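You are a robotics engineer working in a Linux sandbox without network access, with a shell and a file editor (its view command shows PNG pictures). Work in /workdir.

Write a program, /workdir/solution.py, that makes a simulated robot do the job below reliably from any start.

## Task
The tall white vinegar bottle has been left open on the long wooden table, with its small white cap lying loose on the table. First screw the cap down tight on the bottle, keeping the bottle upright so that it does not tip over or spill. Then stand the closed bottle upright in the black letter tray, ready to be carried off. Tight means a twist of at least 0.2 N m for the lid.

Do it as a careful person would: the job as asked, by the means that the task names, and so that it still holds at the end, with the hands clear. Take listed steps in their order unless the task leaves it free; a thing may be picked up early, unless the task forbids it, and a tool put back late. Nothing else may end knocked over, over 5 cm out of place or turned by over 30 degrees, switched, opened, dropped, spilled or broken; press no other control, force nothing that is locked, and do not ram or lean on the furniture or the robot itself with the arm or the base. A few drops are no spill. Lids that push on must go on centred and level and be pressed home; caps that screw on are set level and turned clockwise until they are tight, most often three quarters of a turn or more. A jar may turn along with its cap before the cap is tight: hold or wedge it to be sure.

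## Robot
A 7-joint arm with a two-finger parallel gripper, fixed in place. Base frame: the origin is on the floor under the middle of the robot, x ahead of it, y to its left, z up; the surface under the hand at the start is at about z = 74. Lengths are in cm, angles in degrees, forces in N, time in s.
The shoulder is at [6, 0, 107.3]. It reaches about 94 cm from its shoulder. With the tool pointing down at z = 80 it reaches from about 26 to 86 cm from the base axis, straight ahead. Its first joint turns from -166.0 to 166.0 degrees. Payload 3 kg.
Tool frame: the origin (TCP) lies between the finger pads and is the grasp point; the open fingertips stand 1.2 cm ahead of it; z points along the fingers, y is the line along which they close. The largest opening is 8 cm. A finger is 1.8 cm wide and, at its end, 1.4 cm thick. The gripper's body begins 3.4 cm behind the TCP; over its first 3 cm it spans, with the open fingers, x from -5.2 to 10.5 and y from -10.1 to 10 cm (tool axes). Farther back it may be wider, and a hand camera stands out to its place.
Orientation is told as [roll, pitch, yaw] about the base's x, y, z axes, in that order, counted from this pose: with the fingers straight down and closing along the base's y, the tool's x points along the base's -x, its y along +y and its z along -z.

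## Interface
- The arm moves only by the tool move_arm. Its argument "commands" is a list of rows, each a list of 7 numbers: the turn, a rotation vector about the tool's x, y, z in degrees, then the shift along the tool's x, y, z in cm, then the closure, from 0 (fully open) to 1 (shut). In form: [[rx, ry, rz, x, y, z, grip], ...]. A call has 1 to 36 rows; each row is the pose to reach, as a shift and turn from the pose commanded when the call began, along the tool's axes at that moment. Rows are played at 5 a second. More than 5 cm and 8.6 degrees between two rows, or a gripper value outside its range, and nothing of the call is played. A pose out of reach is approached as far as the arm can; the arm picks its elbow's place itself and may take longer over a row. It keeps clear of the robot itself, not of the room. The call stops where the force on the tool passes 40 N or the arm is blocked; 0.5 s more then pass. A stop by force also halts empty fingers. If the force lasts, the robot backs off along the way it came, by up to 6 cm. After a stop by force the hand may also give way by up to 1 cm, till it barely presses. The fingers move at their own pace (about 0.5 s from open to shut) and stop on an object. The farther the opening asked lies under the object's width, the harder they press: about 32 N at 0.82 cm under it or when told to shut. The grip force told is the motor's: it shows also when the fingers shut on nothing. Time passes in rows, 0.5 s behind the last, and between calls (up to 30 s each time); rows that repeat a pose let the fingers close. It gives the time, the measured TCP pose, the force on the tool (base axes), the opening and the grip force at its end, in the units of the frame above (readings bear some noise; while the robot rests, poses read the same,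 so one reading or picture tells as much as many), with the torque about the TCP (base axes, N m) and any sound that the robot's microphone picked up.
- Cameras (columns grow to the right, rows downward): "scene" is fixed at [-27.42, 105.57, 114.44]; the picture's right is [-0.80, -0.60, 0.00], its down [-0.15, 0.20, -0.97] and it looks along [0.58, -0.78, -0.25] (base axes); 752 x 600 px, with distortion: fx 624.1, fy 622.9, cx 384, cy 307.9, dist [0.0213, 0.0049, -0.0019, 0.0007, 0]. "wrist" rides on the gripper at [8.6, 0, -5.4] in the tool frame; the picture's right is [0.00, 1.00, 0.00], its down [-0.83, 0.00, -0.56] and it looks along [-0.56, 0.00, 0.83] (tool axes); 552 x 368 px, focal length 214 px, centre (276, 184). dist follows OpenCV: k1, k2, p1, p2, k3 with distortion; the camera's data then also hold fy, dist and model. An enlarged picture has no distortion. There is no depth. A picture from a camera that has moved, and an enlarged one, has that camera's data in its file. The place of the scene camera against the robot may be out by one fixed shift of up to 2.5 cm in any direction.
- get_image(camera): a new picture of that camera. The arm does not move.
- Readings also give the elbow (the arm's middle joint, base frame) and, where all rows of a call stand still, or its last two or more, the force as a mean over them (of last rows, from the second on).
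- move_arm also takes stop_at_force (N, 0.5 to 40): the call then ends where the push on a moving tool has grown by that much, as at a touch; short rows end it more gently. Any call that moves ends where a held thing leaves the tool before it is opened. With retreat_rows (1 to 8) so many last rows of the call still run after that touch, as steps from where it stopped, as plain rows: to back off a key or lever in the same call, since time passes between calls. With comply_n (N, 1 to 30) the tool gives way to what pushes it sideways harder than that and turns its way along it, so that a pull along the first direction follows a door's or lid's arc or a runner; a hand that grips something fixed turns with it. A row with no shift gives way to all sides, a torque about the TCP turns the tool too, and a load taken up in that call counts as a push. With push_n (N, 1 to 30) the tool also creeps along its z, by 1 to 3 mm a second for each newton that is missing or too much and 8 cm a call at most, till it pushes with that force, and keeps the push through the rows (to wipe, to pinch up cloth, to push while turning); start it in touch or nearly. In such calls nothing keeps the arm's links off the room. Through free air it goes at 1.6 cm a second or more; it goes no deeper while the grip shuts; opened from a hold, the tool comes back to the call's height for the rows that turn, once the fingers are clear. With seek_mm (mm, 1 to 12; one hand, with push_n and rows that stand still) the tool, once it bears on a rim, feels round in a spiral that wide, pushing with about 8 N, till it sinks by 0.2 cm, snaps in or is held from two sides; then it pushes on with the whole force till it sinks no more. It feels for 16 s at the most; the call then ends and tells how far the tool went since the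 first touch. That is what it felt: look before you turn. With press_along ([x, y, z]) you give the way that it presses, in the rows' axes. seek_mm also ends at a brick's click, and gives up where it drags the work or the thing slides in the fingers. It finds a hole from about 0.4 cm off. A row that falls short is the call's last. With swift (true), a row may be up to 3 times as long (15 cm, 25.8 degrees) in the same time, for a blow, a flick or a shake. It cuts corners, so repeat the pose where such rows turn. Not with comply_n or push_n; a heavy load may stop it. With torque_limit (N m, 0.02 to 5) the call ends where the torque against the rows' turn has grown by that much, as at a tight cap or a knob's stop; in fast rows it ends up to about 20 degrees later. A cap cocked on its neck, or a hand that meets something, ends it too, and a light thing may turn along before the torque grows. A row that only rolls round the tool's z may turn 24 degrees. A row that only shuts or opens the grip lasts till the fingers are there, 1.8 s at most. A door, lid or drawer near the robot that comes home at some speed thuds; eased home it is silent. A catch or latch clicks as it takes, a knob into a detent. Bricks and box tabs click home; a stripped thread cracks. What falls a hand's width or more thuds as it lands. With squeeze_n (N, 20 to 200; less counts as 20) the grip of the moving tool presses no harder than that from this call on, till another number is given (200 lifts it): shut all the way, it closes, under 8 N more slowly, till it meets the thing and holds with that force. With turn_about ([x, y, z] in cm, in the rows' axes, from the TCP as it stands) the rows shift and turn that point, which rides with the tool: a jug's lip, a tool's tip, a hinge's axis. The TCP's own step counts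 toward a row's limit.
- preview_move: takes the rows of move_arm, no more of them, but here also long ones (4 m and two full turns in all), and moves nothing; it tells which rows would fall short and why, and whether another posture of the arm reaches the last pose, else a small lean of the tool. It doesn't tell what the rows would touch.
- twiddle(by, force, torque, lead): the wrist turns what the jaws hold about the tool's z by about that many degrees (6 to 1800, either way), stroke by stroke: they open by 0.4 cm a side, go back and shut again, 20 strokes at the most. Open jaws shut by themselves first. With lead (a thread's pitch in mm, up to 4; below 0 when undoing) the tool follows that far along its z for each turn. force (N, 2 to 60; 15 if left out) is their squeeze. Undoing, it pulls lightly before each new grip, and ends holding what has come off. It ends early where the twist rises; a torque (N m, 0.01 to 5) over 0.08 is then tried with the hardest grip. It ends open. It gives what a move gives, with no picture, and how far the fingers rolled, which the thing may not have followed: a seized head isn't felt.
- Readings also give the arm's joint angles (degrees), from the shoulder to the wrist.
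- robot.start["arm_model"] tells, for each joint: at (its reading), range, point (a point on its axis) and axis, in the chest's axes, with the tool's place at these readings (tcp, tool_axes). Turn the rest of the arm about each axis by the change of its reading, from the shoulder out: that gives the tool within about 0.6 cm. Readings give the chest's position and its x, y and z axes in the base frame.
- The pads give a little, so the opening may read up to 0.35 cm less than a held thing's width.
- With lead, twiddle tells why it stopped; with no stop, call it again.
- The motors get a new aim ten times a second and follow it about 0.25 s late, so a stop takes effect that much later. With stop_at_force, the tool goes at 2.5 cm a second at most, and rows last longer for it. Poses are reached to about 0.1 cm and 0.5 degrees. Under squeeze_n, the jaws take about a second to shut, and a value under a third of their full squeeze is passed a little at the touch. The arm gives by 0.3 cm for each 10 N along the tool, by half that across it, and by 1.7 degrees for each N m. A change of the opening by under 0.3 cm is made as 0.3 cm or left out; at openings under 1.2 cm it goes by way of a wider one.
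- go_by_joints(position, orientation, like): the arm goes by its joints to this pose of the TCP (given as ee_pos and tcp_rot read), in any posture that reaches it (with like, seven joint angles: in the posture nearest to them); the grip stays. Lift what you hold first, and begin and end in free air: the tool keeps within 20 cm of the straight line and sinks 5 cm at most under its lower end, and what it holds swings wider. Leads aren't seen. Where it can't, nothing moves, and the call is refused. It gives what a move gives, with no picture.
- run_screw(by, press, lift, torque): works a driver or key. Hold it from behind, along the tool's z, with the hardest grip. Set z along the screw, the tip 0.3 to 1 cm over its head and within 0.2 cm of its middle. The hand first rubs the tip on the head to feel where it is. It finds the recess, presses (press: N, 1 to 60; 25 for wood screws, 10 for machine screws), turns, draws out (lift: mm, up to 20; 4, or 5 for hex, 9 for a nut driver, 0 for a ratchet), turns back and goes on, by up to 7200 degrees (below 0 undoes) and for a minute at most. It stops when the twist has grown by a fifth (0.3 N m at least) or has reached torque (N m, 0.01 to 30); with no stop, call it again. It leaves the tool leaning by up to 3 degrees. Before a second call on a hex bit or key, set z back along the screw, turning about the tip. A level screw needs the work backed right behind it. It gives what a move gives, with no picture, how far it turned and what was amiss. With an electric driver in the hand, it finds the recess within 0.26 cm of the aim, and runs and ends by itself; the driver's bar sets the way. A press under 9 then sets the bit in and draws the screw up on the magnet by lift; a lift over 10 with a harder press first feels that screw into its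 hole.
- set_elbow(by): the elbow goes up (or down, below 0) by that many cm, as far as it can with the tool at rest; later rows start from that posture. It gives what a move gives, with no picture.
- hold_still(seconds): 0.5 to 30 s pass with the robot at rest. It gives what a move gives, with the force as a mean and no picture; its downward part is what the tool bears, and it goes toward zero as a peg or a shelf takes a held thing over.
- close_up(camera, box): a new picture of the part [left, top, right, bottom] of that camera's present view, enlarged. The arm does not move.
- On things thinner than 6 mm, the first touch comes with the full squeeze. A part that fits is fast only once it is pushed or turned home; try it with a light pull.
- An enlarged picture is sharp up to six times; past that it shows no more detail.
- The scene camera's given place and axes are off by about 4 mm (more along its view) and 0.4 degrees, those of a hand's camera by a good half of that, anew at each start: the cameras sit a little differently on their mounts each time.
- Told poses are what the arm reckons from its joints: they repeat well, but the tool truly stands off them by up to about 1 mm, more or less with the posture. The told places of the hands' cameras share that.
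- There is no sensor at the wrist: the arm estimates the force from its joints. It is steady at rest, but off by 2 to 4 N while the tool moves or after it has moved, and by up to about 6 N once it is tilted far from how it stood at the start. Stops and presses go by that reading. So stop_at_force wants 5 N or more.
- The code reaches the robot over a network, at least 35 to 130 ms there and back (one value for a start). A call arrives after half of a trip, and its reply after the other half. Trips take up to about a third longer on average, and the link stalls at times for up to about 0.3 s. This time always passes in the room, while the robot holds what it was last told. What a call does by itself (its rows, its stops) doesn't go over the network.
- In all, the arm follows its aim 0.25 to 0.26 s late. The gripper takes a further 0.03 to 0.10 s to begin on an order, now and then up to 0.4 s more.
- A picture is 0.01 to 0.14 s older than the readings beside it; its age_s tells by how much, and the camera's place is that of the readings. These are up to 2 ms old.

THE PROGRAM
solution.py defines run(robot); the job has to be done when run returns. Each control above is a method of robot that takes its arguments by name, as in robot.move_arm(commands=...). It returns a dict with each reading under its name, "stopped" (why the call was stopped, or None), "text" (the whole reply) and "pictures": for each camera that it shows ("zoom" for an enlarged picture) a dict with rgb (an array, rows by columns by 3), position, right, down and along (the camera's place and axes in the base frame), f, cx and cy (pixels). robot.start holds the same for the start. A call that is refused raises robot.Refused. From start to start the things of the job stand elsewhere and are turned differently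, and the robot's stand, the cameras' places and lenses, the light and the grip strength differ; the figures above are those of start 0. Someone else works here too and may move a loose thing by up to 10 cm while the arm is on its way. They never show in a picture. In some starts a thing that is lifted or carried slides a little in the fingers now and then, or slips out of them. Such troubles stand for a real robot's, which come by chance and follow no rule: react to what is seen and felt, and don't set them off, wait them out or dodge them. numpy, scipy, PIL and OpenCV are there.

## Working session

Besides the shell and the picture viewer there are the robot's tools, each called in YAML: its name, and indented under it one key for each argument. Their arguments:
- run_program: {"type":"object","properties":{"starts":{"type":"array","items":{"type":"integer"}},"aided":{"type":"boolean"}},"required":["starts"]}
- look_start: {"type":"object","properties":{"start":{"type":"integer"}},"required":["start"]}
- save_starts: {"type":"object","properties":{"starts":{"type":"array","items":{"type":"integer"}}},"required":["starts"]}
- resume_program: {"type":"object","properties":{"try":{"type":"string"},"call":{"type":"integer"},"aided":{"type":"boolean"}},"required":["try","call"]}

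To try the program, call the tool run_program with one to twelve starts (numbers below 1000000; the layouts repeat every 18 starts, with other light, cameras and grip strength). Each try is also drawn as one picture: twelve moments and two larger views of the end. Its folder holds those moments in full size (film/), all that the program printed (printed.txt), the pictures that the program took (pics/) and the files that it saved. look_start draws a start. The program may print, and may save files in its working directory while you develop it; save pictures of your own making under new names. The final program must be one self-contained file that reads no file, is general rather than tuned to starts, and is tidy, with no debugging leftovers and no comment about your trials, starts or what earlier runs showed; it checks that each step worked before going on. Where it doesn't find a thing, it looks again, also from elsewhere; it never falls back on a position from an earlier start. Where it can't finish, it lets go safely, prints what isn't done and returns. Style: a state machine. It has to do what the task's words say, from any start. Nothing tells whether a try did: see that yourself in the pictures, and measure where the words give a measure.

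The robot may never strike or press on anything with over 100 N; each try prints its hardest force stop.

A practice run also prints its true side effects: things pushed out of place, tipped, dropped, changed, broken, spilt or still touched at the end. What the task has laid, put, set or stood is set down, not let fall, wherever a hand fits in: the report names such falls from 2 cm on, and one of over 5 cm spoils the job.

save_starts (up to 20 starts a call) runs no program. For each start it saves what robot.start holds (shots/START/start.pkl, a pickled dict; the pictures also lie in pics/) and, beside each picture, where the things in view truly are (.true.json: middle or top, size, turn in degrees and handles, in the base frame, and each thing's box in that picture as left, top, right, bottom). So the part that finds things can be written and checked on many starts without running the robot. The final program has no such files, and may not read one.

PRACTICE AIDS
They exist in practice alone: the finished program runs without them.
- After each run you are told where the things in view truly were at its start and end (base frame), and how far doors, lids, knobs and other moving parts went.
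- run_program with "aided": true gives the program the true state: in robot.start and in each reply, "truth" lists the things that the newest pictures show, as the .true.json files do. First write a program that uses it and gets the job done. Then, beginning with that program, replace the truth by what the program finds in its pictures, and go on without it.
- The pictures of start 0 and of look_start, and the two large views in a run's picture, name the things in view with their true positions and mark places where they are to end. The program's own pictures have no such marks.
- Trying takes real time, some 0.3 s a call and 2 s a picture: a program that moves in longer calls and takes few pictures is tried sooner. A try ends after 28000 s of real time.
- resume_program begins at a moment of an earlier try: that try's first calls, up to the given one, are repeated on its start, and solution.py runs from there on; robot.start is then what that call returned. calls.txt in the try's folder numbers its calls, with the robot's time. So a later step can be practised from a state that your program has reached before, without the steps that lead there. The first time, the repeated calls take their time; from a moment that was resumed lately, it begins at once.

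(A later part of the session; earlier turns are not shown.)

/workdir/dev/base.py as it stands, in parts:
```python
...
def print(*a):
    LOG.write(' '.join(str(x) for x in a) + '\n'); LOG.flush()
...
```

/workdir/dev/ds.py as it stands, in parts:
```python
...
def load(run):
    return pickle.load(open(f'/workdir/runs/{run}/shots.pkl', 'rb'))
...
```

```bash
cd /workdir/dev && cat see.py harness.py inject3.py
```

```text
"""Screw the loose cap onto the vinegar bottle, then stand the bottle in the letter tray.

A state machine (class Job) does the work; things are found with the hand camera alone.
Lengths are in cm, angles in degrees, forces in N and twists in N m.
"""
import cv2
import numpy as np
from scipy import ndimage, optimize
from scipy.spatial.transform import Rotation

# The robot.
SHOULDER = np.array([6.0, 0.0])
FINGERS_DOWN = np.diag([-1.0, 1.0, -1.0])
UP = np.array([0.0, 0.0, 1.0])
FULL_OPENING = 8.0
FINGERTIP = 1.2

# The things. Profiles list (height, radius).
TABLE_Z = 74.0
BOTTLE_HEIGHT = 25.3
BOTTLE_RADIUS = 4.0
NECK_RADIUS = 1.52
MOUTH_RADIUS = 1.37
CAP_RADIUS = 1.8
CAP_HEIGHT = 1.6
CAPPED_HEIGHT = 25.65
GAP_HEIGHT = 23.97
BODY_PROFILE = [(0.0, 3.6), (0.6, 4.0), (17.3, 4.0), (18.5, 3.75), (23.0, 1.55)]
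OPEN_PROFILE = BODY_PROFILE + [(BOTTLE_HEIGHT, NECK_RADIUS)]
CAPPED_PROFILE = BODY_PROFILE + [(24.0, NECK_RADIUS), (24.1, CAP_RADIUS), (CAPPED_HEIGHT, CAP_RADIUS)]
TRAY_HALF = np.array([12.8, 17.0])
TRAY_WALL = 6.0
TRAY_FLOOR = 0.4
TRAY_LIP = 2.4
TRAY_BEVEL = 7.0

# How many points are sought along a circle's edge.
EDGE_POINTS = 90


# ---------------------------------------------------------------- geometry

def heading(angle):
    """Level unit vector(s) at that angle from the base's x."""
    angle = np.radians(angle)
    return np.stack([np.cos(angle), np.sin(angle)], -1)


def bearing(xy):
    """Direction of a place, seen from the shoulder."""
    return float(np.degrees(np.arctan2(xy[1] - SHOULDER[1], xy[0] - SHOULDER[0])))


def reach(xy):
    return np.linalg.norm(np.asarray(xy)[..., :2] - SHOULDER, axis=-1)


def at_height(xy, z):
    xy = np.asarray(xy, float)[..., :2]
    return np.concatenate([xy, np.broadcast_to(z, xy.shape[:-1])[..., None]], -1)


def tool_axes(yaw, lean=0.0):
    """Fingers down; a lean above 0 swings them toward the camera's side."""
    return (Rotation.from_euler('z', yaw, degrees=True).as_matrix() @ FINGERS_DOWN
            @ Rotation.from_euler('y', lean, degrees=True).as_matrix())


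def square_grid(centre, half, step):
    ticks = np.arange(-half, half + step / 2, step)
    return np.stack(np.meshgrid(centre[0] + ticks, centre[1] + ticks), -1)


def distance_to_segment(points, start, end):
    span = end - start
    along = np.clip((points - start) @ span / max(span @ span, 1e-9), 0, 1)
    return np.linalg.norm(points - start - along[..., None] * span, axis=-1)


def peaks(score, floor, spacing, count):
    """Indices of the highest local maxima."""
    found = np.argwhere((score == ndimage.maximum_filter(score, spacing)) & (score > floor))
    return sorted(map(tuple, found), key=lambda index: -score[index])[:count]


# ---------------------------------------------------------------- seeing

def remount(pose, mount):
    """A told camera pose, corrected by a shift and a turn along the camera's own axes."""
    position, axes = pose
    return position + axes @ mount[:3], axes @ Rotation.from_rotvec(mount[3:], degrees=True).as_matrix()


class View:
    """One picture of the hand camera, with its geometry."""

    def __init__(self, picture, told, mount):
        self.rgb = np.asarray(picture['rgb'], np.float32)
        self.focal = picture['f']
        self.middle = np.array([picture['cx'], picture['cy']])
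        self.told = told
        self.position, self.axes = remount(told, mount)
        high, low = self.rgb.max(2), self.rgb.min(2)
        self.white_level = np.percentile(high, 85)
        self.bright = high / self.white_level
        self.pale = (1.5 * low - 0.5 * high) / self.white_level
        self.clear = np.ones(high.shape, np.float32)

    def project(self, points):
        local = (points - self.position) @ self.axes
        return self.middle + self.focal * local[..., :2] / np.maximum(local[..., 2:], 0.1)

    def sample(self, image, points):
        """The image's values where those points appear; 0 outside the picture."""
        pixels = np.clip(self.project(points) - 0.5, -9, 9999).astype(np.float32)
        grid = pixels if pixels.ndim == 3 else pixels.reshape(-1, 1, 2)
        return cv2.remap(image, grid, None, cv2.INTER_LINEAR).reshape(pixels.shape[:-1] + image.shape[2:])

    def sees(self, points):
        return self.sample(self.clear, points) > 0.99

    def hide(self, points):
        """Leave out the part of the picture that a convex thing covers."""
        pixels = np.clip(self.project(np.reshape(points, (-1, 3))), -2000, 2000).astype(np.int32)
        cv2.fillConvexPoly(self.clear, cv2.convexHull(pixels), 0.0)

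    def hide_fingers(self, position, axes, opening):
        for side in (-1, 1):
            corners = [(x, side * (opening / 2 + y), z) for x in (-1.4, 1.4)
                       for y, z in ((-0.4, 1.6), (1.9, 1.6), (3.2, -3.0), (-0.4, -3.0), (3.2, -4.0), (0, -4.0))]
            self.hide(position + np.array(corners) @ axes.T)
        self.clear[int(0.94 * len(self.clear)):] = 0

    def hide_bottle(self, foot):
        heights, radii = np.array(CAPPED_PROFILE).T
        rings = foot[:2] + (radii[:, None, None] + 1.0) * heading(np.arange(0, 360, 20))
        self.hide(at_height(rings, foot[2] + heights[:, None]))


def find_circles(view, image, centre, half, z, radius, cells, count):
    """Places and scores (up to 1) of level circles at height z that are brighter inside."""
    step = radius / cells
    grid = at_height(square_grid(centre, half + 1.5 * radius, step), z)
    plan = cv2.GaussianBlur(view.sample(image, grid), (0, 0), 0.8)
    seen = cv2.erode(view.sees(grid).astype(np.float32), np.ones((5, 5)))
    slope_y, slope_x = np.gradient(plan)
    weight = seen / (np.hypot(slope_x, slope_y) + 0.012)
    offsets = square_grid((0, 0), cells + 2, 1)
    span = np.linalg.norm(offsets, axis=-1)
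    ring = np.exp(-0.5 * ((span - cells) / 0.6) ** 2)
    inward = -offsets * (ring / ring.sum() / np.maximum(span, 1))[..., None]
    score = cv2.filter2D(slope_x * weight, -1, inward[..., 0]) + cv2.filter2D(slope_y * weight, -1, inward[..., 1])
    score[np.linalg.norm(grid[..., :2] - centre[:2], axis=-1) > half] = 0
    return [(grid[index][:2], float(score[index])) for index in peaks(score, 0.2, 7, count)]


def trace_circle(view, image, centre, z, radius, slack):
    """Fit a level circle that is brighter inside; returns its centre, radius and clear edge points."""
    rays = heading(np.linspace(0, 360, EDGE_POINTS, endpoint=False))
    for width in (slack, 0.7 * slack):
        spans = radius + np.linspace(-width, width, 41)
        points = at_height(centre + spans[None, :, None] * rays[:, None], z)
        fall = -ndimage.gaussian_filter1d(view.sample(image, points), 3, axis=1, order=1, mode='nearest')
        mass = np.maximum(fall, 1e-9) ** 2 * (np.abs(np.arange(41) - fall.argmax(1)[:, None]) <= 5)
        edge = centre + (mass @ spans / mass.sum(1))[:, None] * rays
        fit = optimize.least_squares(lambda c: np.linalg.norm(edge - c[:2], axis=1) - c[2],
                                     [*centre, radius], loss='cauchy', f_scale=0.015)
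        centre, radius = fit.x[:2], fit.x[2]
    return centre, radius, at_height(edge[(np.abs(fit.fun) < 0.03) & (fall.max(1) > 0.003)], z)


def fit_outline(view, whiteness, xy, floor, profile, half, gap=0.3):
    """Match the outline of a white, round, upright thing within half of xy; returns its place and a score up to 1."""
    levels = np.linspace(profile[0][0], profile[-1][0], 40)
    radii = np.interp(levels, *np.array(profile).T)
    scale = (view.position[2] - floor) / (view.position[2] - floor - levels)
    centres = view.position[:2] + (xy - view.position[:2]) * scale[:, None]
    normals = np.tile(heading(np.arange(0, 360, 6)), (len(levels), 1))
    level = np.repeat(np.arange(len(levels)), 60)
    shadow = centres[level] + (radii * scale)[level, None] * normals
    outline = (np.linalg.norm(shadow[:, None] - centres, axis=-1) - radii * scale).min(1) > -0.03
    normals, level = normals[outline], level[outline]
    places = square_grid(xy, half, half / 6).reshape(-1, 1, 2)
    inner, outer = (at_height(places + (radii[level, None] + offset) * normals, floor + levels[level])
                    for offset in (-gap, gap))
    seen = view.sees(inner) & view.sees(outer)
    contrast = np.linalg.norm(view.sample(view.rgb, inner) - view.sample(view.rgb, outer), axis=-1) / view.white_level
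    white = np.maximum(view.sample(whiteness, inner), levels[level] > BODY_PROFILE[-1][0])
    score = (np.tanh(contrast / 0.15) * white * seen).sum(1) / np.maximum(seen.sum(1), 0.8 * len(level))
    return places[score.argmax(), 0], float(score.max())


def spot_bottle(view, centre, half, floor, capped):
    """The likeliest place of the upright bottle near centre, and its score."""
    whiteness = np.clip((view.pale - 0.15) / 0.2, 0, 1)
    step = 0.5
    grid = square_grid(centre, half + 6, step)
    span = np.linalg.norm(square_grid((0, 0), 6, step), axis=-1)
    filled, framed = [], []
    for level, radius in ((2, 4.0), (7, 4.0), (12, 4.0), (17, 4.0), (20, 3.0)):
        points = at_height(grid, floor + level)
        plan = np.where(view.sees(points), view.sample(whiteness, points), 0.5)
        for means, region in ((filled, span < radius - 0.5), (framed, np.abs(span - radius - 1) < 0.6)):
            means.append(cv2.filter2D(plan, -1, region / region.sum()))
    score = np.mean(filled, 0) * np.min(filled, 0) * (1 - 0.8 * np.mean(framed, 0))
    score[np.linalg.norm(grid - centre[:2], axis=-1) > half] = 0
    profile = CAPPED_PROFILE if capped else OPEN_PROFILE
    fits = [fit_outline(view, whiteness, grid[index], floor, profile, 2.4) for index in peaks(score, 0.1, 7, 15)]
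    if not fits:
        return None, 0.0
    return fit_outline(view, whiteness, max(fits, key=lambda found: found[1])[0], floor, profile, 0.6)


def cap_paleness(view, xy, floor):
    """How pale the face and the rim of a cap in that place look, and the table round it."""
    spokes = heading(np.arange(0, 360, 15))
    face, rim, around = (view.sample(view.pale, at_height(xy + radius * spokes, floor + height))
                         for radius, height in ((0.9, CAP_HEIGHT), (CAP_RADIUS - 0.1, CAP_HEIGHT), (3.2, 0.0)))
    return face.min(), np.median(rim), np.median(around)


def spot_cap(view, centre, half, floor):
    """The likeliest place of the loose cap, either way up, near centre, and its score."""
    best = (None, 0.0)
    for xy, score in find_circles(view, view.pale, centre, half, floor + CAP_HEIGHT, CAP_RADIUS, 7, 12):
        face, rim, around = cap_paleness(view, xy, floor)
        score *= np.clip(face / 0.25, 0, 1) * np.clip(0.7 + max(face, rim) - around, 0, 1)
        if score > best[1]:
            best = (xy, float(score))
    return best


def tray_corners(xy, angle, floor):
    """The tray's corners in space; angle is the way from its open front to its back."""
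    across, along = TRAY_HALF
    side = [(-along, 0), (-along, TRAY_LIP), (TRAY_BEVEL - along, TRAY_WALL), (along, TRAY_WALL), (along, 0)]
    return np.array([[*(xy + s * across * heading(angle + 90) + d * heading(angle)), floor + h]
                     for s in (-1, 1) for d, h in side])


def tray_likeness(view, shade, xy, angle, floor, gap, share=0.75):
    """How well the outline of a black tray in that place matches the picture, from 0 to 1.

    It is marked down where less than that share of the outline is in view.
    """
    corners = tray_corners(xy, angle, floor) - view.position
    shadow = view.position[:2] + corners[:, :2] * (floor - view.position[2]) / corners[:, 2:]
    hull = cv2.convexHull(shadow.astype(np.float32))[:, 0].astype(float)
    sides = np.roll(hull, -1, 0) - hull
    lengths = np.linalg.norm(sides, axis=1)
    marks = np.linspace(0, lengths.sum(), 120, endpoint=False)
    side = np.searchsorted(lengths.cumsum(), marks, side='right')
    tangents = sides[side] / lengths[side, None]
    points = hull[side] + (marks - (lengths.cumsum() - lengths)[side])[:, None] * tangents
    outward = gap * tangents[:, ::-1] * (1, -1)
    inner, outer = at_height(points - outward, floor), at_height(points + outward, floor)
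    seen = view.sees(inner) & view.sees(outer)
    inside, outside = view.sample(shade, inner) + 0.02, view.sample(shade, outer) + 0.02
    step = np.tanh(np.maximum(outside / inside - 1, 0) / 0.6) * np.clip((0.65 - inside) / 0.2, 0, 1)
    return float((step * seen).sum() / max(seen.sum(), share * len(seen)))


def spot_tray(view, centre, half, floor):
    """The likeliest place (x, y, angle) of the tray near centre, and its score."""
    grid = at_height(square_grid(centre, half + 25, 1.0), floor + TRAY_WALL / 2)
    seen = view.sees(grid).astype(np.float32)
    black = view.sample(np.clip((0.48 - view.bright) / 0.15, 0, 1), grid) * seen
    offsets = square_grid((0, 0), 25, 1)
    allowed = (np.linalg.norm(grid[..., :2] - centre[:2], axis=-1) <= half) & (reach(grid) > 40)

    def mean_over(region):
        kernel = (region / region.sum()).astype(np.float32)
        cover = cv2.filter2D(seen, -1, kernel, borderType=cv2.BORDER_CONSTANT)
        return cv2.filter2D(black, -1, kernel, borderType=cv2.BORDER_CONSTANT) / np.maximum(cover, 0.01), cover

    def rough_fit(angle):
        margin = (np.abs(offsets @ heading([angle + 90, angle]).T) - TRAY_HALF).max(-1)
        inside, cover = mean_over(margin < 0)
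        outside, _ = mean_over((margin > 1) & (margin < 4))
        score = (inside ** 2 - outside) * allowed * (cover > 0.5)
        index = np.unravel_index(score.argmax(), score.shape)
        return np.array([*grid[index][:2], angle]), score[index]

    def fine_fit(pose):
        for gap in (2.0, 0.7):
            shade = cv2.GaussianBlur(view.bright, (0, 0), 1.2 * gap)
            simplex = pose + np.vstack([np.zeros(3), np.diag([gap, gap, 2 * gap])])
            fit = optimize.minimize(lambda p: -tray_likeness(view, shade, p[:2], p[2], floor, gap), pose,
                                    method='Nelder-Mead', options=dict(initial_simplex=simplex, xatol=0.1, fatol=0.01))
            pose = fit.x
        return pose, -fit.fun

    first, fill = max(map(rough_fit, range(0, 180, 6)), key=lambda found: found[1])
    if fill < 0.25:
        return None, 0.0
    guesses = [pose + (0, 0, turn) for pose in (first, rough_fit(first[2] + 90)[0]) for turn in (0, -180)]
    return max(map(fine_fit, guesses), key=lambda found: found[1])


def find_mouth(view, guess, slack):
    """The open mouth near guess (x, y, z): its centre and edge points, or None.

    Several sizes are tried, since an error in the camera's place changes how large the mouth looks.
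    """
    best, found = 1.4, None
    for size in MOUTH_RADIUS + 0.04 * np.arange(-3, 4):
        for xy, score in find_circles(view, -view.bright, guess, slack, guess[2], size, 30, 2):
            xy, _, edge = trace_circle(view, -view.bright, xy, guess[2], size, 0.14)
            score += len(edge) / EDGE_POINTS
            if score > best:
                best, found = score, (at_height(xy, guess[2]), edge)
    return found


def find_top(view, guess, slack):
    """The middle of the cap's top on the bottle near guess (x, y, z), and its score."""
    profile = [(-CAP_HEIGHT, CAP_RADIUS), (0.0, CAP_RADIUS)]
    whiteness = np.clip((view.pale - 0.1) / 0.15, 0, 1)
    xy = guess[:2]
    for half, gap in ((slack, 0.2), (0.3, 0.1), (0.1, 0.07)):
        xy, score = fit_outline(view, whiteness, xy, guess[2], profile, half, gap)
    return xy, score


def find_held_foot(view, expected):
    """How high the foot of the closed bottle in the hand is, told by the dark gap under its cap."""
    toward = view.position[:2] - expected[:2]
    side = expected[:2] + CAP_RADIUS * heading(np.degrees(np.arctan2(toward[1], toward[0])) + np.arange(-30, 31, 5))
    heights = expected[2] + np.arange(-2.5, 0.8, 0.05)[:, None]
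    below, gap, above = (view.sample(view.bright, at_height(side + 0 * heights[..., None], heights + GAP_HEIGHT + up))
                         for up in (-0.4, 0.0, 0.35))
    darkness = (np.minimum(below, above) / (gap + 0.02)).mean(1)
    return float(heights[ndimage.gaussian_filter1d(darkness, 2).argmax(), 0])


def tray_has_moved(view, tray, floor):
    """Does the part of the tray that is in view match clearly better somewhere else?"""
    shade = cv2.GaussianBlur(view.bright, (0, 0), 1.5)
    shifts = square_grid((0, 0), 11, 1.0).reshape(-1, 2)
    scores = np.array([tray_likeness(view, shade, tray[:2] + shift, tray[2], floor, 1.2, 0.3) for shift in shifts])
    return scores.max() > scores[np.linalg.norm(shifts, axis=1) < 1.5].max() + 0.08


def calibrate(sightings, mouth):
    """The camera's mount error and the mouth's place, from edge points seen in several poses."""
    def misfit(x):
        errors = []
        for view, edge in sightings:
            position, axes = remount(view.told, x[:6])
            rays = (edge - view.position) @ view.axes @ axes.T
            hits = position + rays * (x[8] - position[2]) / rays[:, 2:]
            errors.append((np.linalg.norm(hits[:, :2] - x[6:8], axis=1) - x[9]) / (0.01 * np.sqrt(len(edge))))
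        return np.concatenate(errors + [x[:3] / 0.25, x[3:6] / 0.25, [(x[8] - mouth[2]) / 0.5]])

    fit = optimize.least_squares(misfit, [0, 0, 0, 0, 0, 0, *mouth, MOUTH_RADIUS])
    return (fit.x[:6], fit.x[6:9]) if fit.cost < 40 else None


def is_bare_wood(views, points):
    """For each point: does any of the views show the bare table there?"""
    wood = np.zeros(points.shape[:-1], bool)
    for view in views:
        red, green, blue = np.moveaxis(view.sample(view.rgb, points), -1, 0)
        wood |= (view.sees(points) & (red > 0.65 * view.white_level) & (blue < 0.62 * red)
                 & (green > 0.5 * red) & (green < 0.85 * red))
    return wood


import pickle, traceback, builtins
np.set_printoptions(precision=2, suppress=True, linewidth=200)
LOG = open('log.txt', 'w'); JOINTS = []
def log(*a):
    LOG.write(' '.join(str(x) for x in a) + '\n'); LOG.flush()
class Spy:
    def __init__(s, robot):
        s.r = robot; s.start = robot.start; s.Refused = robot.Refused; s.truth = {}; s.n = 0; s.shots = []; s.last = robot.start; s.state = ''; s.job = None
        s.eat(robot.start)
    def eat(s, rep):
        s.fresh = set()
        for t in rep.get('truth') or []:
            if t['name'] in ('white vinegar bottle', 'lid', 'outgoing tray'):
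                s.truth[t['name']] = t; s.fresh.add(t['name'])
    def brief(s):
        out = ''
        for k, n in (('white vinegar bottle', 'B'), ('lid', 'L'), ('outgoing tray', 'T')):
            if k in s.fresh: t = s.truth[k]; out += f" {n}{t['centre']} y{t['yaw']:.0f} t{t['tilt']}"
        if {'lid', 'white vinegar bottle'} <= s.fresh: out += f" rel {s.rel():.0f}"
        return out
    def rel(s): return (s.truth['lid']['yaw'] - s.truth['white vinegar bottle']['yaw'] + 180) % 360 - 180
    def __getattr__(s, name):
        f = getattr(s.r, name)
        def call(**kw):
            s.n += 1
            rep = f(**kw); s.eat(rep)
            if 'ee_pos' in rep:
                s.last = rep; JOINTS.append((s.n, s.state, rep['joint angles'], rep['elbow'], rep['ee_pos']))
                opts = {k: v for k, v in kw.items() if k != 'commands'}
                extra = [l for l in rep['text'].split('\n') if 'sound' in l or 'heard' in l or 'thud' in l or 'click' in l]
                log(f"  {s.n} t={rep['t']} n={len(kw.get('commands', []))} {opts or ''} p={rep['ee_pos']} r={rep['tcp_rot']} F={rep['force']} Mz={rep['moment'][2]} o={rep['opening']} g={rep['grip_force']} q7={rep['joint angles'][6]}", (rep['stopped'] or '')[:110], *extra)
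            else:
                log(f"  {s.n} {name}", s.brief())
                s.shots.append(dict(n=s.n, state=s.state, name=name, pic=list(rep['pictures'].values())[0], last={k: s.last[k] for k in ('ee_pos', 'tcp_rot', 'opening')}, told=s.job.hand.camera if s.job else None, mount=s.job.hand.mount if s.job else None, table=s.job.table if s.job else None, truth=rep.get('truth')))
            return rep
        return call
STATES = 'survey find_bottle measure find_cap make_room pick_cap turn_cap seat_cap put_cap_back run_down tighten review lift_bottle carry set_down recover regrip_cap let_go'.split()
HELPERS = 'feel_twist carries_well lift_weighs cap_is_fast way_to_tray overlook hover_over_top'.split()
def spy_job(robot, cls=Job):
    spy = Spy(robot); job = cls(spy); job.spy = spy; spy.job = job; job.path = []; job.twists = []
    for n in STATES:
        def wrap(n=n, f=getattr(job, n)):
            spy.state = n; log('STATE', n); job.path.append(n)
            r = f()
            log('  END', n, '->', r, 'bottle', job.bottle, 'cap', job.cap, 'tray', job.tray, 'table', round(job.table, 2))
            return r
        setattr(job, n, wrap)
    for n in HELPERS:
        def wrap(*a, n=n, f=getattr(job, n)):
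            r = f(*a)
            if n == 'feel_twist': job.twists.append(r)
            log('  HELP', n, f'{r} slide {job.hold_height - 24.55:.2f}' if n == 'carries_well' else r)
            return r
        setattr(job, n, wrap)
    return job
def drive(job):
    try:
        job.run()
    except Exception:
        log(traceback.format_exc()); print('CRASH', traceback.format_exc()[-300:])
    print(' '.join(job.path).replace('survey measure find_cap ', '').replace('pick_cap seat_cap run_down tighten review', 'CAP').replace('lift_bottle carry set_down review', 'PUT'), np.round(np.array(job.twists[::2]) - job.twists[1::2], 2))
    pickle.dump(JOINTS, open('joints.pkl', 'wb'))
    pickle.dump(job.spy.shots, open('shots.pkl', 'wb'))
def run(robot):
    drive(spy_job(robot))

def run(robot):
    job = spy_job(robot)
    g0 = job.seat_cap; done = []
    def seat_cap():
        if done: return g0()
        done.append(1); h = job.hand
        yaw = bearing(job.cap); L = job.cap.copy()
        h.go(at_height(L, job.table + 14), yaw)
        h.go(at_height(L, job.table + 14), yaw, 50)
        h.open_to(6.5); h.stay(5)
        h.go(at_height(L, job.table + 16), yaw)
        h.look_closely(at_height(L, job.table), 14)
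        log('dropped', job.spy.brief())
        return 'find_cap'
    job.seat_cap = seat_cap



    drive(job)
```

```bash
cd /workdir && ls runs | tail -12; ls runs/027_start10; grep -n "STATE\|END" runs/027_start10/log.txt | head -80
```

```text
026_start2
026_start3
026_start5
026_start7
027_start1
027_start10
027_start13
027_start14
027_start16
027_start17
027_start4
027_start5
calls.txt
film
film.png
joints.pkl
log.txt
pics
printed.txt
shots.pkl
solution.py
1:STATE survey
20:  END survey -> measure bottle [43.58 19.34] cap [50.34 24.56] tray [25.8  74.74 43.96] table 74.0
21:STATE measure
32:  END measure -> find_cap bottle [43.37 19.59] cap [50.34 24.56] tray [25.8  74.74 43.96] table 74.11
33:STATE find_cap
40:  END find_cap -> make_room bottle [43.55 19.78] cap [50.46 25.19] tray [25.56 75.44 45.13] table 74.11
41:STATE make_room
63:  END make_room -> find_cap bottle [57.55  7.53] cap [50.26 24.74] tray [25.77 75.44 44.09] table 74.11
64:STATE find_cap
69:  END find_cap -> pick_cap bottle [57.66  7.57] cap [50.26 24.78] tray [25.29 75.44 45.54] table 74.11
70:STATE pick_cap
83:  END pick_cap -> seat_cap bottle [57.66  7.57] cap [50.23 24.75] tray [25.29 75.44 45.54] table 74.11
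91:STATE find_cap
96:  END find_cap -> pick_cap bottle [57.73  7.53] cap [42.1  20.22] tray [25.36 75.31 45.49] table 74.11
97:STATE pick_cap
106:  END pick_cap -> make_room bottle [57.73  7.53] cap [42.13 20.18] tray [25.36 75.31 45.49] table 74.11
107:STATE make_room
128:  END make_room -> find_cap bottle [68.82 12.32] cap [42.21 20.34] tray [25.67 75.41 44.82] table 74.11
129:STATE find_cap
137:  END find_cap -> pick_cap bottle [69.07 12.4 ] cap [42.2  20.21] tray [25.6  75.45 43.87] table 74.11
138:STATE pick_cap
147:  END pick_cap -> turn_cap bottle [69.07 12.4 ] cap [42.17 20.19] tray [25.6  75.45 43.87] table 74.11
148:STATE turn_cap
175:  END turn_cap -> find_cap bottle [69.07 12.4 ] cap [42.17 20.19] tray [25.6  75.45 43.87] table 74.11
176:STATE find_cap
186:  END find_cap -> pick_cap bottle [69.08 12.26] cap [42.67 20.02] tray [25.55 75.72 44.38] table 74.11
187:STATE pick_cap
203:  END pick_cap -> seat_cap bottle [69.08 12.26] cap [42.44 20.03] tray [25.55 75.72 44.38] table 74.11
204:STATE seat_cap
213:  END seat_cap -> run_down bottle [68.85 12.31] cap [42.44 20.03] tray [25.55 75.72 44.38] table 74.11
214:STATE run_down
221:  END run_down -> tighten bottle [68.71 12.33] cap [42.44 20.03] tray [25.55 75.72 44.38] table 74.11
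222:STATE tighten
266:  END tighten -> review bottle [68.71 12.43] cap [42.44 20.03] tray [25.55 75.72 44.38] table 74.11
267:STATE review
276:  END review -> lift_bottle bottle [68.91 12.37] cap [42.44 20.03] tray [25.47 75.47 44.35] table 74.11
277:STATE lift_bottle
292:  END lift_bottle -> carry bottle [68.43 12.29] cap [42.44 20.03] tray [25.47 75.47 44.35] table 74.11
293:STATE carry
323:  END carry -> set_down bottle [68.43 12.29] cap [42.44 20.03] tray [25.47 75.47 44.35] table 74.11
324:STATE set_down
330:  END set_down -> review bottle [38.08 34.64] cap [42.44 20.03] tray [25.47 75.47 44.35] table 74.11
331:STATE review
336:  END review -> lift_bottle bottle [38.02 34.49] cap [42.44 20.03] tray [25.47 75.2  45.95] table 74.11
337:STATE lift_bottle
351:  END lift_bottle -> carry bottle [38.07 34.67] cap [42.44 20.03] tray [25.47 75.2  45.95] table 74.11
352:STATE carry
373:  END carry -> set_down bottle [38.07 34.67] cap [42.44 20.03] tray [25.47 75.2  45.95] table 74.11
374:STATE set_down
379:  END set_down -> review bottle [25.49 75.15] cap [42.44 20.03] tray [25.47 75.2  45.95] table 74.11
380:STATE review
418:STATE let_go
419:  END let_go -> None bottle [25.49 74.91] cap [42.44 20.03] tray [25.47 75.2  45.95] table 74.11
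```

```bash
cd /workdir && sed -n 277,385p runs/027_start10/log.txt | cut -c1-260; cat runs/027_start10/printed.txt
```

```text
STATE lift_bottle
  217 t=372.3 n=29  p=[69.0, 12.58, 105.53] r=[0.1, -20.0, 11.3] F=[2.1, 1.3, 0.0] Mz=-0.08 o=6.47 g=0.0 q7=-22.4 
  218 close_up  B[68.6, 12.3, 86.6] y26 t0 L[68.6, 12.3, 98.8] y97 t0 T[25.4, 75.6, 77.0] y-45 t0 rel 71
  HELP hover_over_top True
  219 t=373.7 n=3  p=[68.45, 12.22, 101.43] r=[0.1, -20.0, 11.3] F=[1.6, 0.8, 0.1] Mz=-0.2 o=6.47 g=0.1 q7=-26.4 
  220 t=375.5 n=6  p=[68.43, 12.35, 98.68] r=[0.0, -20.0, 11.3] F=[1.8, 1.4, -1.0] Mz=-0.04 o=6.47 g=0.0 q7=-28.7 
  221 t=376.7 n=3  p=[68.42, 12.35, 98.69] r=[0.1, -20.0, 11.3] F=[1.7, 1.5, -0.8] Mz=-0.06 o=6.47 g=0.1 q7=-28.7 
  222 t=377.9 n=3  p=[68.38, 12.24, 98.6] r=[0.1, -20.0, 11.3] F=[1.6, 1.3, -0.7] Mz=-0.05 o=6.47 g=0.1 q7=-28.9 
  223 t=379.1 n=3  p=[68.44, 12.25, 98.65] r=[0.0, -20.0, 11.3] F=[1.5, 1.1, -0.6] Mz=-0.08 o=6.47 g=0.0 q7=-28.8 
  224 t=380.4 n=3  p=[68.44, 12.25, 98.65] r=[0.0, -20.0, 11.4] F=[1.3, 1.1, -0.7] Mz=-0.09 o=3.55 g=24.0 q7=-28.7 
  225 t=382.4 n=7  p=[68.48, 12.29, 100.69] r=[0.0, -19.9, 11.4] F=[1.2, -0.1, -8.4] Mz=0.07 o=3.55 g=23.8 q7=-26.5 
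  226 t=383.6 n=3  p=[68.49, 12.28, 100.72] r=[0.0, -20.0, 11.4] F=[0.9, 0.3, -9.1] Mz=0.12 o=3.55 g=23.8 q7=-26.5 
  HELP lift_weighs True
  227 get_image  B[68.6, 12.3, 88.7] y26 t0 L[68.6, 12.3, 100.9] y97 t0 T[25.4, 75.6, 77.0] y-45 t0 rel 71
  HELP carries_well True slide -0.05
  END lift_bottle -> carry bottle [68.43 12.29] cap [42.44 20.03] tray [25.47 75.47 44.35] table 74.11
STATE carry
  HELP way_to_tray [(array([23.56, 44.52]), 2.0, 68.47006046508739), (array([13.22, 55.11]), 2.0, np.float64(134.34785014513133)), (array([13.22, 55.11]), 3.2, np.float64(134.34785014513133)), (array([21.8 , 63.49]), 3.2, np.float64(134.34785014513133)), (arra
  228 t=396.2 n=29 {'stop_at_force': 6} p=[46.02, 28.43, 100.57] r=[-0.1, -19.8, 39.6] F=[1.8, 0.5, -8.3] Mz=-0.01 o=3.55 g=23.9 q7=-38.9 
  229 t=400.6 n=29 {'stop_at_force': 6} p=[38.9, 33.44, 100.65] r=[0.0, -19.9, 49.4] F=[1.0, 0.8, -9.4] Mz=0.0 o=3.55 g=24.1 q7=-41.9 
  230 get_image  B[39.0, 33.5, 88.6] y63 t0 L[39.0, 33.5, 100.9] y135 t0 T[25.4, 75.6, 77.0] y-45 t0 rel 72
  HELP carries_well True slide 0.00
  231 t=402.0 n=35 {'stop_at_force': 6} p=[38.68, 33.63, 100.62] r=[0.0, -19.9, 49.9] F=[1.3, 0.7, -9.2] Mz=0.11 o=3.55 g=24.2 q7=-42.2 
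  232 get_image  B[38.8, 33.7, 88.6] y64 t0 L[38.8, 33.7, 100.8] y135 t0 T[25.4, 75.6, 77.0] y-45 t0 rel 71
  HELP carries_well True slide 0.00
  233 t=403.5 n=35 {'stop_at_force': 6} p=[38.6, 33.68, 100.67] r=[0.0, -19.9, 49.9] F=[1.9, 0.8, -8.9] Mz=0.08 o=3.55 g=24.5 q7=-42.0 
  234 get_image  B[38.7, 33.8, 88.7] y64 t0 L[38.7, 33.8, 100.9] y135 t0 T[25.4, 75.6, 77.0] y-45 t0 rel 71
  HELP carries_well True slide 0.00
  235 t=404.9 n=36 {'stop_at_force': 6} p=[38.57, 33.89, 100.62] r=[0.0, -19.8, 50.4] F=[1.7, 1.8, -9.8] Mz=0.08 o=3.55 g=24.0 q7=-42.3 
  236 get_image  B[38.6, 34.0, 88.6] y64 t0 L[38.7, 34.0, 100.8] y136 t0 T[25.4, 75.6, 77.0] y-45 t0 rel 72
  HELP carries_well True slide 0.00
  237 t=406.7 n=36 {'stop_at_force': 6} p=[38.1, 34.6, 100.67] r=[0.2, -20.0, 52.5] F=[1.5, 0.9, -8.7] Mz=0.02 o=3.55 g=23.8 q7=-44.6 stopped in row 5: the arm was blocked (arm near the robot's body); the commanded pose is now the measured one
  238 get_image  B[38.2, 34.7, 88.6] y66 t0 L[38.2, 34.7, 100.8] y138 t0 T[25.4, 75.6, 77.0] y-45 t0 rel 72
  HELP carries_well True slide 0.05
  239 t=408.1 n=35 {'stop_at_force': 6} p=[38.09, 34.6, 100.65] r=[0.2, -20.0, 52.5] F=[1.8, 0.9, -8.7] Mz=0.02 o=3.55 g=23.6 q7=-44.6 
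  240 get_image  B[38.2, 34.7, 88.6] y66 t0 L[38.2, 34.7, 100.8] y138 t0 T[25.4, 75.6, 77.0] y-45 t0 rel 72
  HELP carries_well True slide 0.05
  241 t=409.2 n=23 {'stop_at_force': 6} p=[38.09, 34.6, 100.65] r=[0.2, -20.0, 52.5] F=[1.6, 0.8, -8.6] Mz=0.05 o=3.55 g=23.4 q7=-44.6 stopped in row 2: the arm was blocked (arm near the robot's body); the commanded pose is now the measured one
  242 get_image  B[38.2, 34.7, 88.6] y66 t0 L[38.2, 34.7, 100.8] y138 t0 T[25.4, 75.6, 77.0] y-45 t0 rel 72
  HELP carries_well True slide 0.05
  243 t=410.3 n=23 {'stop_at_force': 6} p=[38.09, 34.6, 100.65] r=[0.2, -20.0, 52.5] F=[1.6, 1.0, -8.8] Mz=0.01 o=3.55 g=23.5 q7=-44.6 stopped in row 2: the arm was blocked (arm near the robot's body); the commanded pose is now the measured one
  244 get_image  B[38.2, 34.7, 88.6] y66 t0 L[38.2, 34.7, 100.8] y138 t0 T[25.4, 75.6, 77.0] y-45 t0 rel 72
  HELP carries_well True slide 0.05
  245 t=411.4 n=23 {'stop_at_force': 6} p=[38.12, 34.6, 100.65] r=[0.2, -20.0, 52.5] F=[0.6, 0.8, -9.0] Mz=0.02 o=3.55 g=23.6 q7=-44.7 stopped in row 2: the arm was blocked (arm near the robot's body); the commanded pose is now the measured one
  246 get_image  B[38.2, 34.7, 88.7] y66 t0 L[38.2, 34.7, 100.9] y138 t0 T[25.4, 75.6, 77.0] y-45 t0 rel 72
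  HELP carries_well True slide 0.05
  END carry -> set_down bottle [68.43 12.29] cap [42.44 20.03] tray [25.47 75.47 44.35] table 74.11
STATE set_down
  247 t=413.9 n=13 {'stop_at_force': 6} p=[38.12, 34.61, 98.97] r=[0.2, -20.0, 52.5] F=[1.0, -0.8, -9.5] Mz=-0.04 o=3.55 g=24.0 q7=-46.3 stopped in row 9: the arm was blocked (arm near the robot's body); the commanded pose is now the measured one
  248 t=415.3 n=7 {'stop_at_force': 6} p=[38.07, 34.61, 98.68] r=[0.2, -20.0, 52.5] F=[1.6, -0.3, -7.6] Mz=-0.02 o=3.55 g=23.9 q7=-46.6 stopped in row 4: the force on the tool changed by as much as was asked; the commanded pose now lies on the ro
  249 t=416.4 n=6 {'stop_at_force': 6} p=[38.08, 34.64, 98.69] r=[0.2, -19.9, 52.5] F=[0.7, -0.5, -6.5] Mz=0.08 o=3.55 g=23.8 q7=-46.3 stopped in row 3: the force on the tool changed by as much as was asked; the commanded pose now lies on the ro
  250 t=417.8 n=3  p=[38.09, 34.64, 98.69] r=[0.2, -20.1, 52.5] F=[0.7, 0.0, -1.5] Mz=0.05 o=6.55 g=0.1 q7=-46.5 
  251 t=419.8 n=12 {'stop_at_force': 7} p=[38.1, 34.61, 100.32] r=[0.2, -20.1, 52.5] F=[2.4, 0.3, -2.6] Mz=0.11 o=6.55 g=0.0 q7=-44.8 
  END set_down -> review bottle [38.08 34.64] cap [42.44 20.03] tray [25.47 75.47 44.35] table 74.11
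STATE review
  252 t=420.6 n=3  p=[38.1, 34.59, 100.45] r=[0.2, -20.1, 52.5] F=[1.8, 0.3, -2.8] Mz=0.12 o=6.55 g=0.1 q7=-44.8 
  253 t=421.4 n=11  p=[38.12, 34.59, 100.57] r=[0.2, -20.1, 52.5] F=[1.7, 0.4, -2.4] Mz=0.1 o=6.55 g=0.1 q7=-44.7 
  254 get_image  B[38.1, 34.7, 86.6] y66 t0 L[38.1, 34.7, 98.8] y137 t0 T[25.4, 75.6, 77.0] y-45 t0 rel 71
  HELP overlook {'bottle', 'tray'}
  END review -> lift_bottle bottle [38.02 34.49] cap [42.44 20.03] tray [25.47 75.2  45.95] table 74.11
STATE lift_bottle
  255 t=423.2 n=3  p=[38.12, 34.59, 100.56] r=[0.2, -20.1, 52.5] F=[1.8, 0.2, -2.3] Mz=0.11 o=6.55 g=0.1 q7=-44.7 
  256 t=424.0 n=3  p=[38.12, 34.59, 100.56] r=[0.2, -20.1, 52.5] F=[1.6, 0.4, -2.3] Mz=0.1 o=6.55 g=0.1 q7=-44.7 
  257 close_up  B[38.1, 34.7, 86.6] y66 t0 L[38.1, 34.7, 98.8] y137 t0 T[25.4, 75.6, 77.0] y-45 t0 rel 71
  HELP hover_over_top True
  258 t=424.9 n=3  p=[38.12, 34.59, 100.56] r=[0.2, -20.1, 52.5] F=[1.6, 0.4, -2.3] Mz=0.09 o=6.55 g=0.0 q7=-44.7 
  259 t=426.3 n=4  p=[38.0, 34.64, 98.62] r=[0.1, -19.6, 52.5] F=[1.7, 0.7, 0.3] Mz=0.06 o=6.55 g=0.0 q7=-46.0 
  260 t=427.5 n=3  p=[38.1, 34.68, 98.67] r=[-0.3, -20.2, 52.6] F=[0.6, -0.2, -1.0] Mz=0.02 o=6.55 g=0.0 q7=-46.4 
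  261 t=429.1 n=3  p=[38.11, 34.67, 98.67] r=[-0.3, -20.2, 52.7] F=[1.0, -0.1, -1.2] Mz=0.04 o=3.55 g=24.3 q7=-46.4 
  262 t=431.1 n=7  p=[38.1, 34.69, 100.07] r=[-0.3, -20.2, 52.6] F=[0.3, 2.1, -9.8] Mz=-0.03 o=3.55 g=23.6 q7=-44.7 
  263 t=432.3 n=3  p=[38.1, 34.69, 100.07] r=[-0.3, -20.2, 52.6] F=[0.4, 2.1, -9.6] Mz=-0.04 o=3.55 g=24.0 q7=-44.7 
  HELP lift_weighs True
  264 get_image  B[38.1, 34.7, 88.1] y66 t0 L[38.1, 34.7, 100.3] y137 t0 T[25.4, 75.6, 77.0] y-45 t0 rel 71
  HELP carries_well True slide 0.05
  END lift_bottle -> carry bottle [38.07 34.67] cap [42.44 20.03] tray [25.47 75.2  45.95] table 74.11
STATE carry
  HELP way_to_tray [(array([24.43, 44.2 ]), 2.0, 67.37107453023961), (array([13.79, 54.49]), 2.0, np.float64(135.95277521629816)), (array([13.79, 54.49]), 3.2, np.float64(135.95277521629816)), (array([22.13, 63.12]), 3.2, np.float64(135.95277521629816)), (arra
  265 t=433.8 n=18 {'stop_at_force': 6} p=[37.78, 34.87, 100.11] r=[0.0, -20.1, 53.1] F=[1.0, 0.6, -9.2] Mz=-0.13 o=3.55 g=24.1 q7=-44.8 
  266 get_image  B[37.8, 34.9, 88.1] y66 t0 L[37.8, 34.9, 100.3] y138 t0 T[25.4, 75.6, 77.0] y-45 t0 rel 72
  HELP carries_well True slide 0.05
  267 t=435.2 n=33 {'stop_at_force': 6} p=[37.7, 34.99, 100.15] r=[0.0, -20.1, 53.1] F=[0.7, 0.2, -8.3] Mz=-0.13 o=3.55 g=23.4 q7=-44.7 
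  268 get_image  B[37.7, 35.0, 88.1] y66 t0 L[37.7, 35.0, 100.3] y138 t0 T[25.4, 75.6, 77.0] y-45 t0 rel 72
  HELP carries_well True slide 0.05
  269 t=436.5 n=32 {'stop_at_force': 6} p=[37.69, 34.99, 100.15] r=[0.0, -20.1, 53.1] F=[0.9, 0.4, -8.4] Mz=-0.11 o=3.55 g=24.7 q7=-44.7 
  270 get_image  B[37.7, 35.0, 88.1] y66 t0 L[37.7, 35.0, 100.3] y138 t0 T[25.4, 75.6, 77.0] y-45 t0 rel 72
  HELP carries_well True slide 0.05
  271 t=437.9 n=34 {'stop_at_force': 6} p=[37.63, 35.03, 100.13] r=[0.0, -20.1, 53.6] F=[0.5, -0.2, -7.8] Mz=-0.22 o=3.55 g=23.9 q7=-45.1 
  272 get_image  B[37.6, 35.0, 88.1] y66 t0 L[37.6, 35.0, 100.3] y138 t0 T[25.4, 75.6, 77.0] y-45 t0 rel 72
  HELP carries_well True slide 0.10
  273 t=439.1 n=34 {'stop_at_force': 6} p=[37.63, 35.03, 100.13] r=[0.0, -20.1, 53.6] F=[0.6, -0.1, -7.7] Mz=-0.21 o=3.55 g=24.2 q7=-45.1 
  274 get_image  B[37.6, 35.0, 88.1] y66 t0 L[37.6, 35.0, 100.3] y138 t0 T[25.4, 75.6, 77.0] y-45 t0 rel 72
  HELP carries_well True slide 0.10
  275 t=448.9 n=22 {'stop_at_force': 6} p=[31.58, 55.14, 100.45] r=[0.2, -20.4, 64.4] F=[0.1, 0.5, -9.2] Mz=-0.21 o=3.55 g=24.0 q7=-33.3 
  276 t=458.5 n=22 {'stop_at_force': 6} p=[25.53, 75.22, 100.7] r=[0.1, -20.1, 75.6] F=[1.2, 1.3, -8.8] Mz=-0.01 o=3.55 g=24.5 q7=-25.5  heard: thud, thud
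  277 get_image  B[25.5, 75.1, 88.6] y88 t1 L[25.5, 75.2, 100.8] y160 t1 T[26.2, 91.4, 22.7] y-115 t104 rel 72
  HELP carries_well False slide 0.10
  END carry -> set_down bottle [38.07 34.67] cap [42.44 20.03] tray [25.47 75.2  45.95] table 74.11
STATE set_down
  278 t=461.5 n=14 {'stop_at_force': 6} p=[25.5, 75.16, 98.75] r=[0.2, -20.1, 75.5] F=[1.7, 1.0, -4.9] Mz=0.08 o=3.55 g=24.1 q7=-26.1 stopped in row 11: the force on the tool changed by as much as was asked; the commanded pose now lies on the r
  279 t=462.8 n=6 {'stop_at_force': 6} p=[25.49, 75.15, 98.75] r=[0.1, -20.1, 75.6] F=[1.7, 0.7, -4.7] Mz=0.01 o=3.55 g=23.9 q7=-26.1 stopped in row 4: the force on the tool changed by as much as was asked; the commanded pose now lies on the ro
  280 t=464.2 n=3  p=[25.49, 75.16, 98.75] r=[0.1, -20.0, 75.6] F=[2.6, 0.6, -0.2] Mz=-0.05 o=6.53 g=0.1 q7=-26.0 
  281 t=467.2 n=12 {'stop_at_force': 7} p=[25.46, 75.19, 102.24] r=[0.1, -20.0, 75.6] F=[2.5, 0.0, -1.4] Mz=0.03 o=6.53 g=0.0 q7=-24.3 
  END set_down -> review bottle [25.49 75.15] cap [42.44 20.03] tray [25.47 75.2  45.95] table 74.11
STATE review
  282 t=468.4 n=3  p=[25.5, 75.17, 105.39] r=[0.1, -20.0, 75.5] F=[1.4, 1.4, -2.0] Mz=0.04 o=6.53 g=0.1 q7=-22.7 
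  283 t=471.2 n=11  p=[20.98, 58.21, 124.24] r=[-0.1, 20.0, 75.5] F=[0.8, 1.1, -0.9] Mz=-0.18 o=6.53 g=0.1 q7=-14.4 
  284 get_image  B[25.3, 74.9, 86.6] y88 t0 L[25.3, 74.9, 98.8] y159 t0 T[40.9, 101.7, 16.1] y-105 t121 rel 71
  HELP overlook {'bottle'}
  285 t=473.2 n=3  p=[21.02, 58.06, 124.09] r=[-0.1, 20.0, 75.6] F=[1.1, 1.0, -1.8] Mz=-0.06 o=6.53 g=0.0 q7=-14.7 
Stopping: cannot see the tray.
Not done: the bottle is not known to stand in the tray.
make_room find_cap pick_cap find_cap pick_cap make_room find_cap pick_cap turn_cap find_cap CAP PUT PUT let_go [0.33]
```

```bash
cd /workdir && python3 -c "
import pickle,numpy as np
J=pickle.load(open('runs/027_start10/joints.pkl','rb'))
last=None
for n,s,q,e,p in J:
    if s!=last or s in('turn_cap','lift_bottle','carry') and n%2==0: print(n,s,q,e,p)
    last=s
"; cat dev/fk.py
```

```text
1 survey [8.2, -14.4, 2.3, 107.0, 0.2, 107.5, -0.6] [6.11, 0.31, 139.99] [45.32, 7.48, 124.03]
13 measure [16.2, -23.6, 9.8, 138.0, 4.7, 65.5, -3.9] [0.6, -0.11, 139.49] [43.49, 19.31, 110.24]
23 find_cap [15.8, -10.1, 11.9, 102.2, 1.4, 107.5, -1.3] [7.78, 2.3, 139.8] [43.3, 20.75, 124.09]
27 make_room [22.4, -3.1, 19.6, 94.4, 0.9, 108.5, -0.9] [10.49, 4.91, 139.3] [40.07, 31.53, 124.09]
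46 find_cap [5.1, -3.5, 3.2, 125.2, 0.1, 58.4, 0.0] [12.22, 1.0, 139.33] [57.5, 7.52, 105.39]
49 pick_cap [14.7, -10.4, 12.9, 102.3, 1.6, 107.5, -2.0] [7.68, 2.31, 139.78] [43.17, 20.77, 124.13]
67 find_cap [14.3, -6.0, 14.6, 127.9, 2.0, 58.3, -1.5] [10.0, 3.19, 139.59] [50.18, 24.72, 105.41]
70 pick_cap [13.9, -10.3, 13.7, 102.3, 1.7, 107.4, -1.9] [7.71, 2.41, 139.79] [43.23, 20.83, 124.12]
78 make_room [13.8, -10.7, 14.6, 133.1, 3.4, 57.3, -2.8] [7.4, 2.49, 139.79] [48.0, 23.28, 105.36]
96 find_cap [5.8, 16.6, 6.0, 99.1, -2.0, 64.4, 0.9] [22.7, 2.59, 135.2] [68.71, 12.34, 105.44]
101 pick_cap [6.3, 17.7, 6.4, 67.1, -1.7, 115.3, 1.2] [23.21, 2.81, 134.91] [61.06, 10.8, 124.16]
109 turn_cap [17.9, 34.8, 11.7, 113.5, -5.7, 82.4, 4.7] [29.01, 9.2, 128.6] [42.57, 20.38, 80.66]
110 turn_cap [18.2, 37.6, 11.4, 112.7, -6.2, 80.5, 5.0] [29.91, 9.6, 127.4] [42.57, 20.44, 78.52]
112 turn_cap [18.5, 41.4, 10.9, 111.4, -6.8, 78.1, 5.2] [31.09, 9.99, 125.71] [42.6, 20.46, 75.73]
114 turn_cap [118.9, 56.9, -63.5, 153.4, 145.7, 40.1, -94.1] [-1.3, 28.49, 121.51] [41.56, 19.79, 78.17]
116 turn_cap [117.1, 59.1, -60.6, 152.1, 148.5, 41.2, -94.7] [-0.9, 29.3, 120.0] [41.54, 19.79, 76.5]
118 turn_cap [117.1, 59.1, -60.6, 152.1, 148.5, 41.2, -94.7] [-0.9, 29.3, 120.0] [41.55, 19.78, 76.5]
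122 turn_cap [82.9, 60.4, -58.1, 110.2, 37.9, 94.8, -31.3] [16.62, 28.49, 119.1] [42.56, 20.41, 79.48]
124 turn_cap [81.4, 63.5, -56.0, 108.7, 40.1, 93.4, -31.5] [17.31, 29.0, 117.3] [42.63, 20.48, 76.69]
126 turn_cap [81.5, 63.2, -56.0, 109.0, 39.9, 93.3, -31.5] [17.28, 28.9, 117.4] [42.62, 20.37, 76.79]
128 turn_cap [82.3, 61.0, -57.5, 109.9, 38.3, 94.3, -31.3] [16.9, 28.58, 118.7] [42.63, 20.36, 78.75]
130 turn_cap [109.2, 50.6, -58.1, 148.7, 131.8, 33.8, -90.1] [3.71, 28.02, 123.98] [41.53, 19.85, 76.12]
132 turn_cap [109.2, 50.6, -58.1, 148.6, 131.8, 33.7, -90.1] [3.71, 28.02, 123.98] [41.54, 19.9, 76.12]
134 turn_cap [112.9, 44.2, -63.6, 151.0, 125.4, 30.1, -88.1] [3.19, 25.61, 127.39] [41.54, 19.89, 79.58]
135 find_cap [108.1, 38.9, -66.9, 147.7, 70.5, 37.7, -47.8] [6.3, 23.58, 129.82] [41.57, 19.87, 80.57]
142 pick_cap [44.4, 23.7, -46.7, 66.0, 13.6, 116.9, -9.9] [22.99, 8.2, 134.0] [61.25, 10.86, 124.03]
157 seat_cap [65.3, -26.2, -34.4, 143.5, -16.8, 59.7, 13.7] [6.92, -9.09, 138.7] [42.5, 20.13, 105.44]
165 run_down [54.1, 28.1, -49.4, 102.2, 24.3, 60.8, -190.2] [22.61, 12.2, 132.59] [68.77, 12.33, 99.89]
171 tighten [71.0, 47.5, -78.7, 97.9, 48.1, 76.4, 56.5] [21.59, 20.4, 127.51] [68.7, 12.27, 103.04]
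211 review [68.6, 38.2, -72.4, 96.9, 37.9, 73.7, 5.9] [21.21, 17.19, 130.6] [68.72, 12.46, 105.38]
217 lift_bottle [77.2, 23.1, -70.6, 115.0, 34.2, 40.6, -22.4] [16.9, 12.78, 135.29] [69.0, 12.58, 105.53]
220 lift_bottle [70.8, 27.0, -61.8, 118.9, 42.7, 33.5, -28.7] [18.71, 14.51, 133.7] [68.43, 12.35, 98.68]
222 lift_bottle [70.7, 27.0, -61.7, 119.0, 42.9, 33.3, -28.9] [18.69, 14.4, 133.7] [68.38, 12.24, 98.6]
224 lift_bottle [70.7, 27.1, -61.8, 118.9, 42.7, 33.4, -28.7] [18.79, 14.41, 133.7] [68.44, 12.25, 98.65]
226 lift_bottle [73.0, 25.3, -64.6, 118.4, 39.5, 35.2, -26.5] [18.0, 13.79, 134.41] [68.49, 12.28, 100.72]
228 carry [150.0, 26.7, -112.6, 145.6, 48.6, 33.4, -38.9] [-0.1, 12.3, 136.91] [46.02, 28.43, 100.57]
247 set_down [161.0, 30.8, -110.6, 148.6, 57.5, 34.7, -46.3] [-4.4, 11.79, 135.9] [38.12, 34.61, 98.97]
252 review [163.4, 32.1, -114.1, 148.2, 55.4, 36.9, -44.8] [-5.21, 11.21, 135.89] [38.1, 34.59, 100.45]
255 lift_bottle [163.5, 32.2, -114.3, 148.2, 55.4, 37.1, -44.7] [-5.3, 11.21, 135.8] [38.12, 34.59, 100.56]
256 lift_bottle [163.5, 32.2, -114.3, 148.2, 55.4, 37.1, -44.7] [-5.3, 11.21, 135.8] [38.12, 34.59, 100.56]
258 lift_bottle [163.5, 32.2, -114.3, 148.2, 55.4, 37.1, -44.7] [-5.3, 11.21, 135.8] [38.12, 34.59, 100.56]
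260 lift_bottle [160.7, 30.5, -109.7, 148.8, 57.8, 33.6, -46.4] [-4.3, 11.8, 135.89] [38.1, 34.68, 98.67]
262 lift_bottle [163.2, 31.4, -113.3, 148.4, 55.3, 35.5, -44.7] [-4.9, 11.2, 136.0] [38.1, 34.69, 100.07]
265 carry [163.8, 31.6, -113.6, 148.5, 55.5, 36.0, -44.8] [-5.1, 11.11, 136.01] [37.78, 34.87, 100.11]
276 carry [115.5, 50.6, -57.2, 81.2, 52.3, 53.1, -25.5] [0.47, 27.62, 123.9] [25.53, 75.22, 100.7]
278 set_down [114.9, 51.3, -55.6, 82.1, 52.9, 51.1, -26.1] [0.5, 27.9, 123.4] [25.5, 75.16, 98.75]
282 review [114.8, 47.0, -57.4, 78.7, 47.5, 56.7, -22.7] [1.29, 26.6, 125.61] [25.5, 75.17, 105.39]
import pickle,sys,numpy as np
from scipy.spatial.transform import Rotation as R
np.set_printoptions(precision=0,suppress=True,linewidth=200)
m=pickle.load(open('/workdir/shots/0/start.pkl','rb'))['arm_model']
def fk(q):
    P=np.array(m['point']+[m['tcp']],float); A=np.array(m['axis'],float)
    for i in range(7):
        r=R.from_rotvec(A[i]/np.linalg.norm(A[i])*(q[i]-m['at'][i]),degrees=True)
        P[i+1:]=P[i]+r.apply(P[i+1:]-P[i]); A[i+1:]=r.apply(A[i+1:]) if i<6 else A[i+1:]
    return P+[0,0,107.28]
J=pickle.load(open(f'/workdir/runs/{sys.argv[1]}/joints.pkl','rb'))
last=None
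for n,st,q,e,p in J:
    if st!='turn_cap' or (last is not None and np.abs(np.array(q)-last).max()<6): continue
    last=np.array(q); P=fk(q); b=np.arctan2(p[1],p[0]-6); M=np.array([[np.cos(b),np.sin(b),0],[-np.sin(b),np.cos(b),0],[0,0,1]])
    f=lambda x:M@(x-[p[0],p[1],0])
    print(n,np.array(q),'elbow',f(P[3]),'wrist',f(P[5]),'j7',f(P[6]),'tcp',f(P[7]))
```

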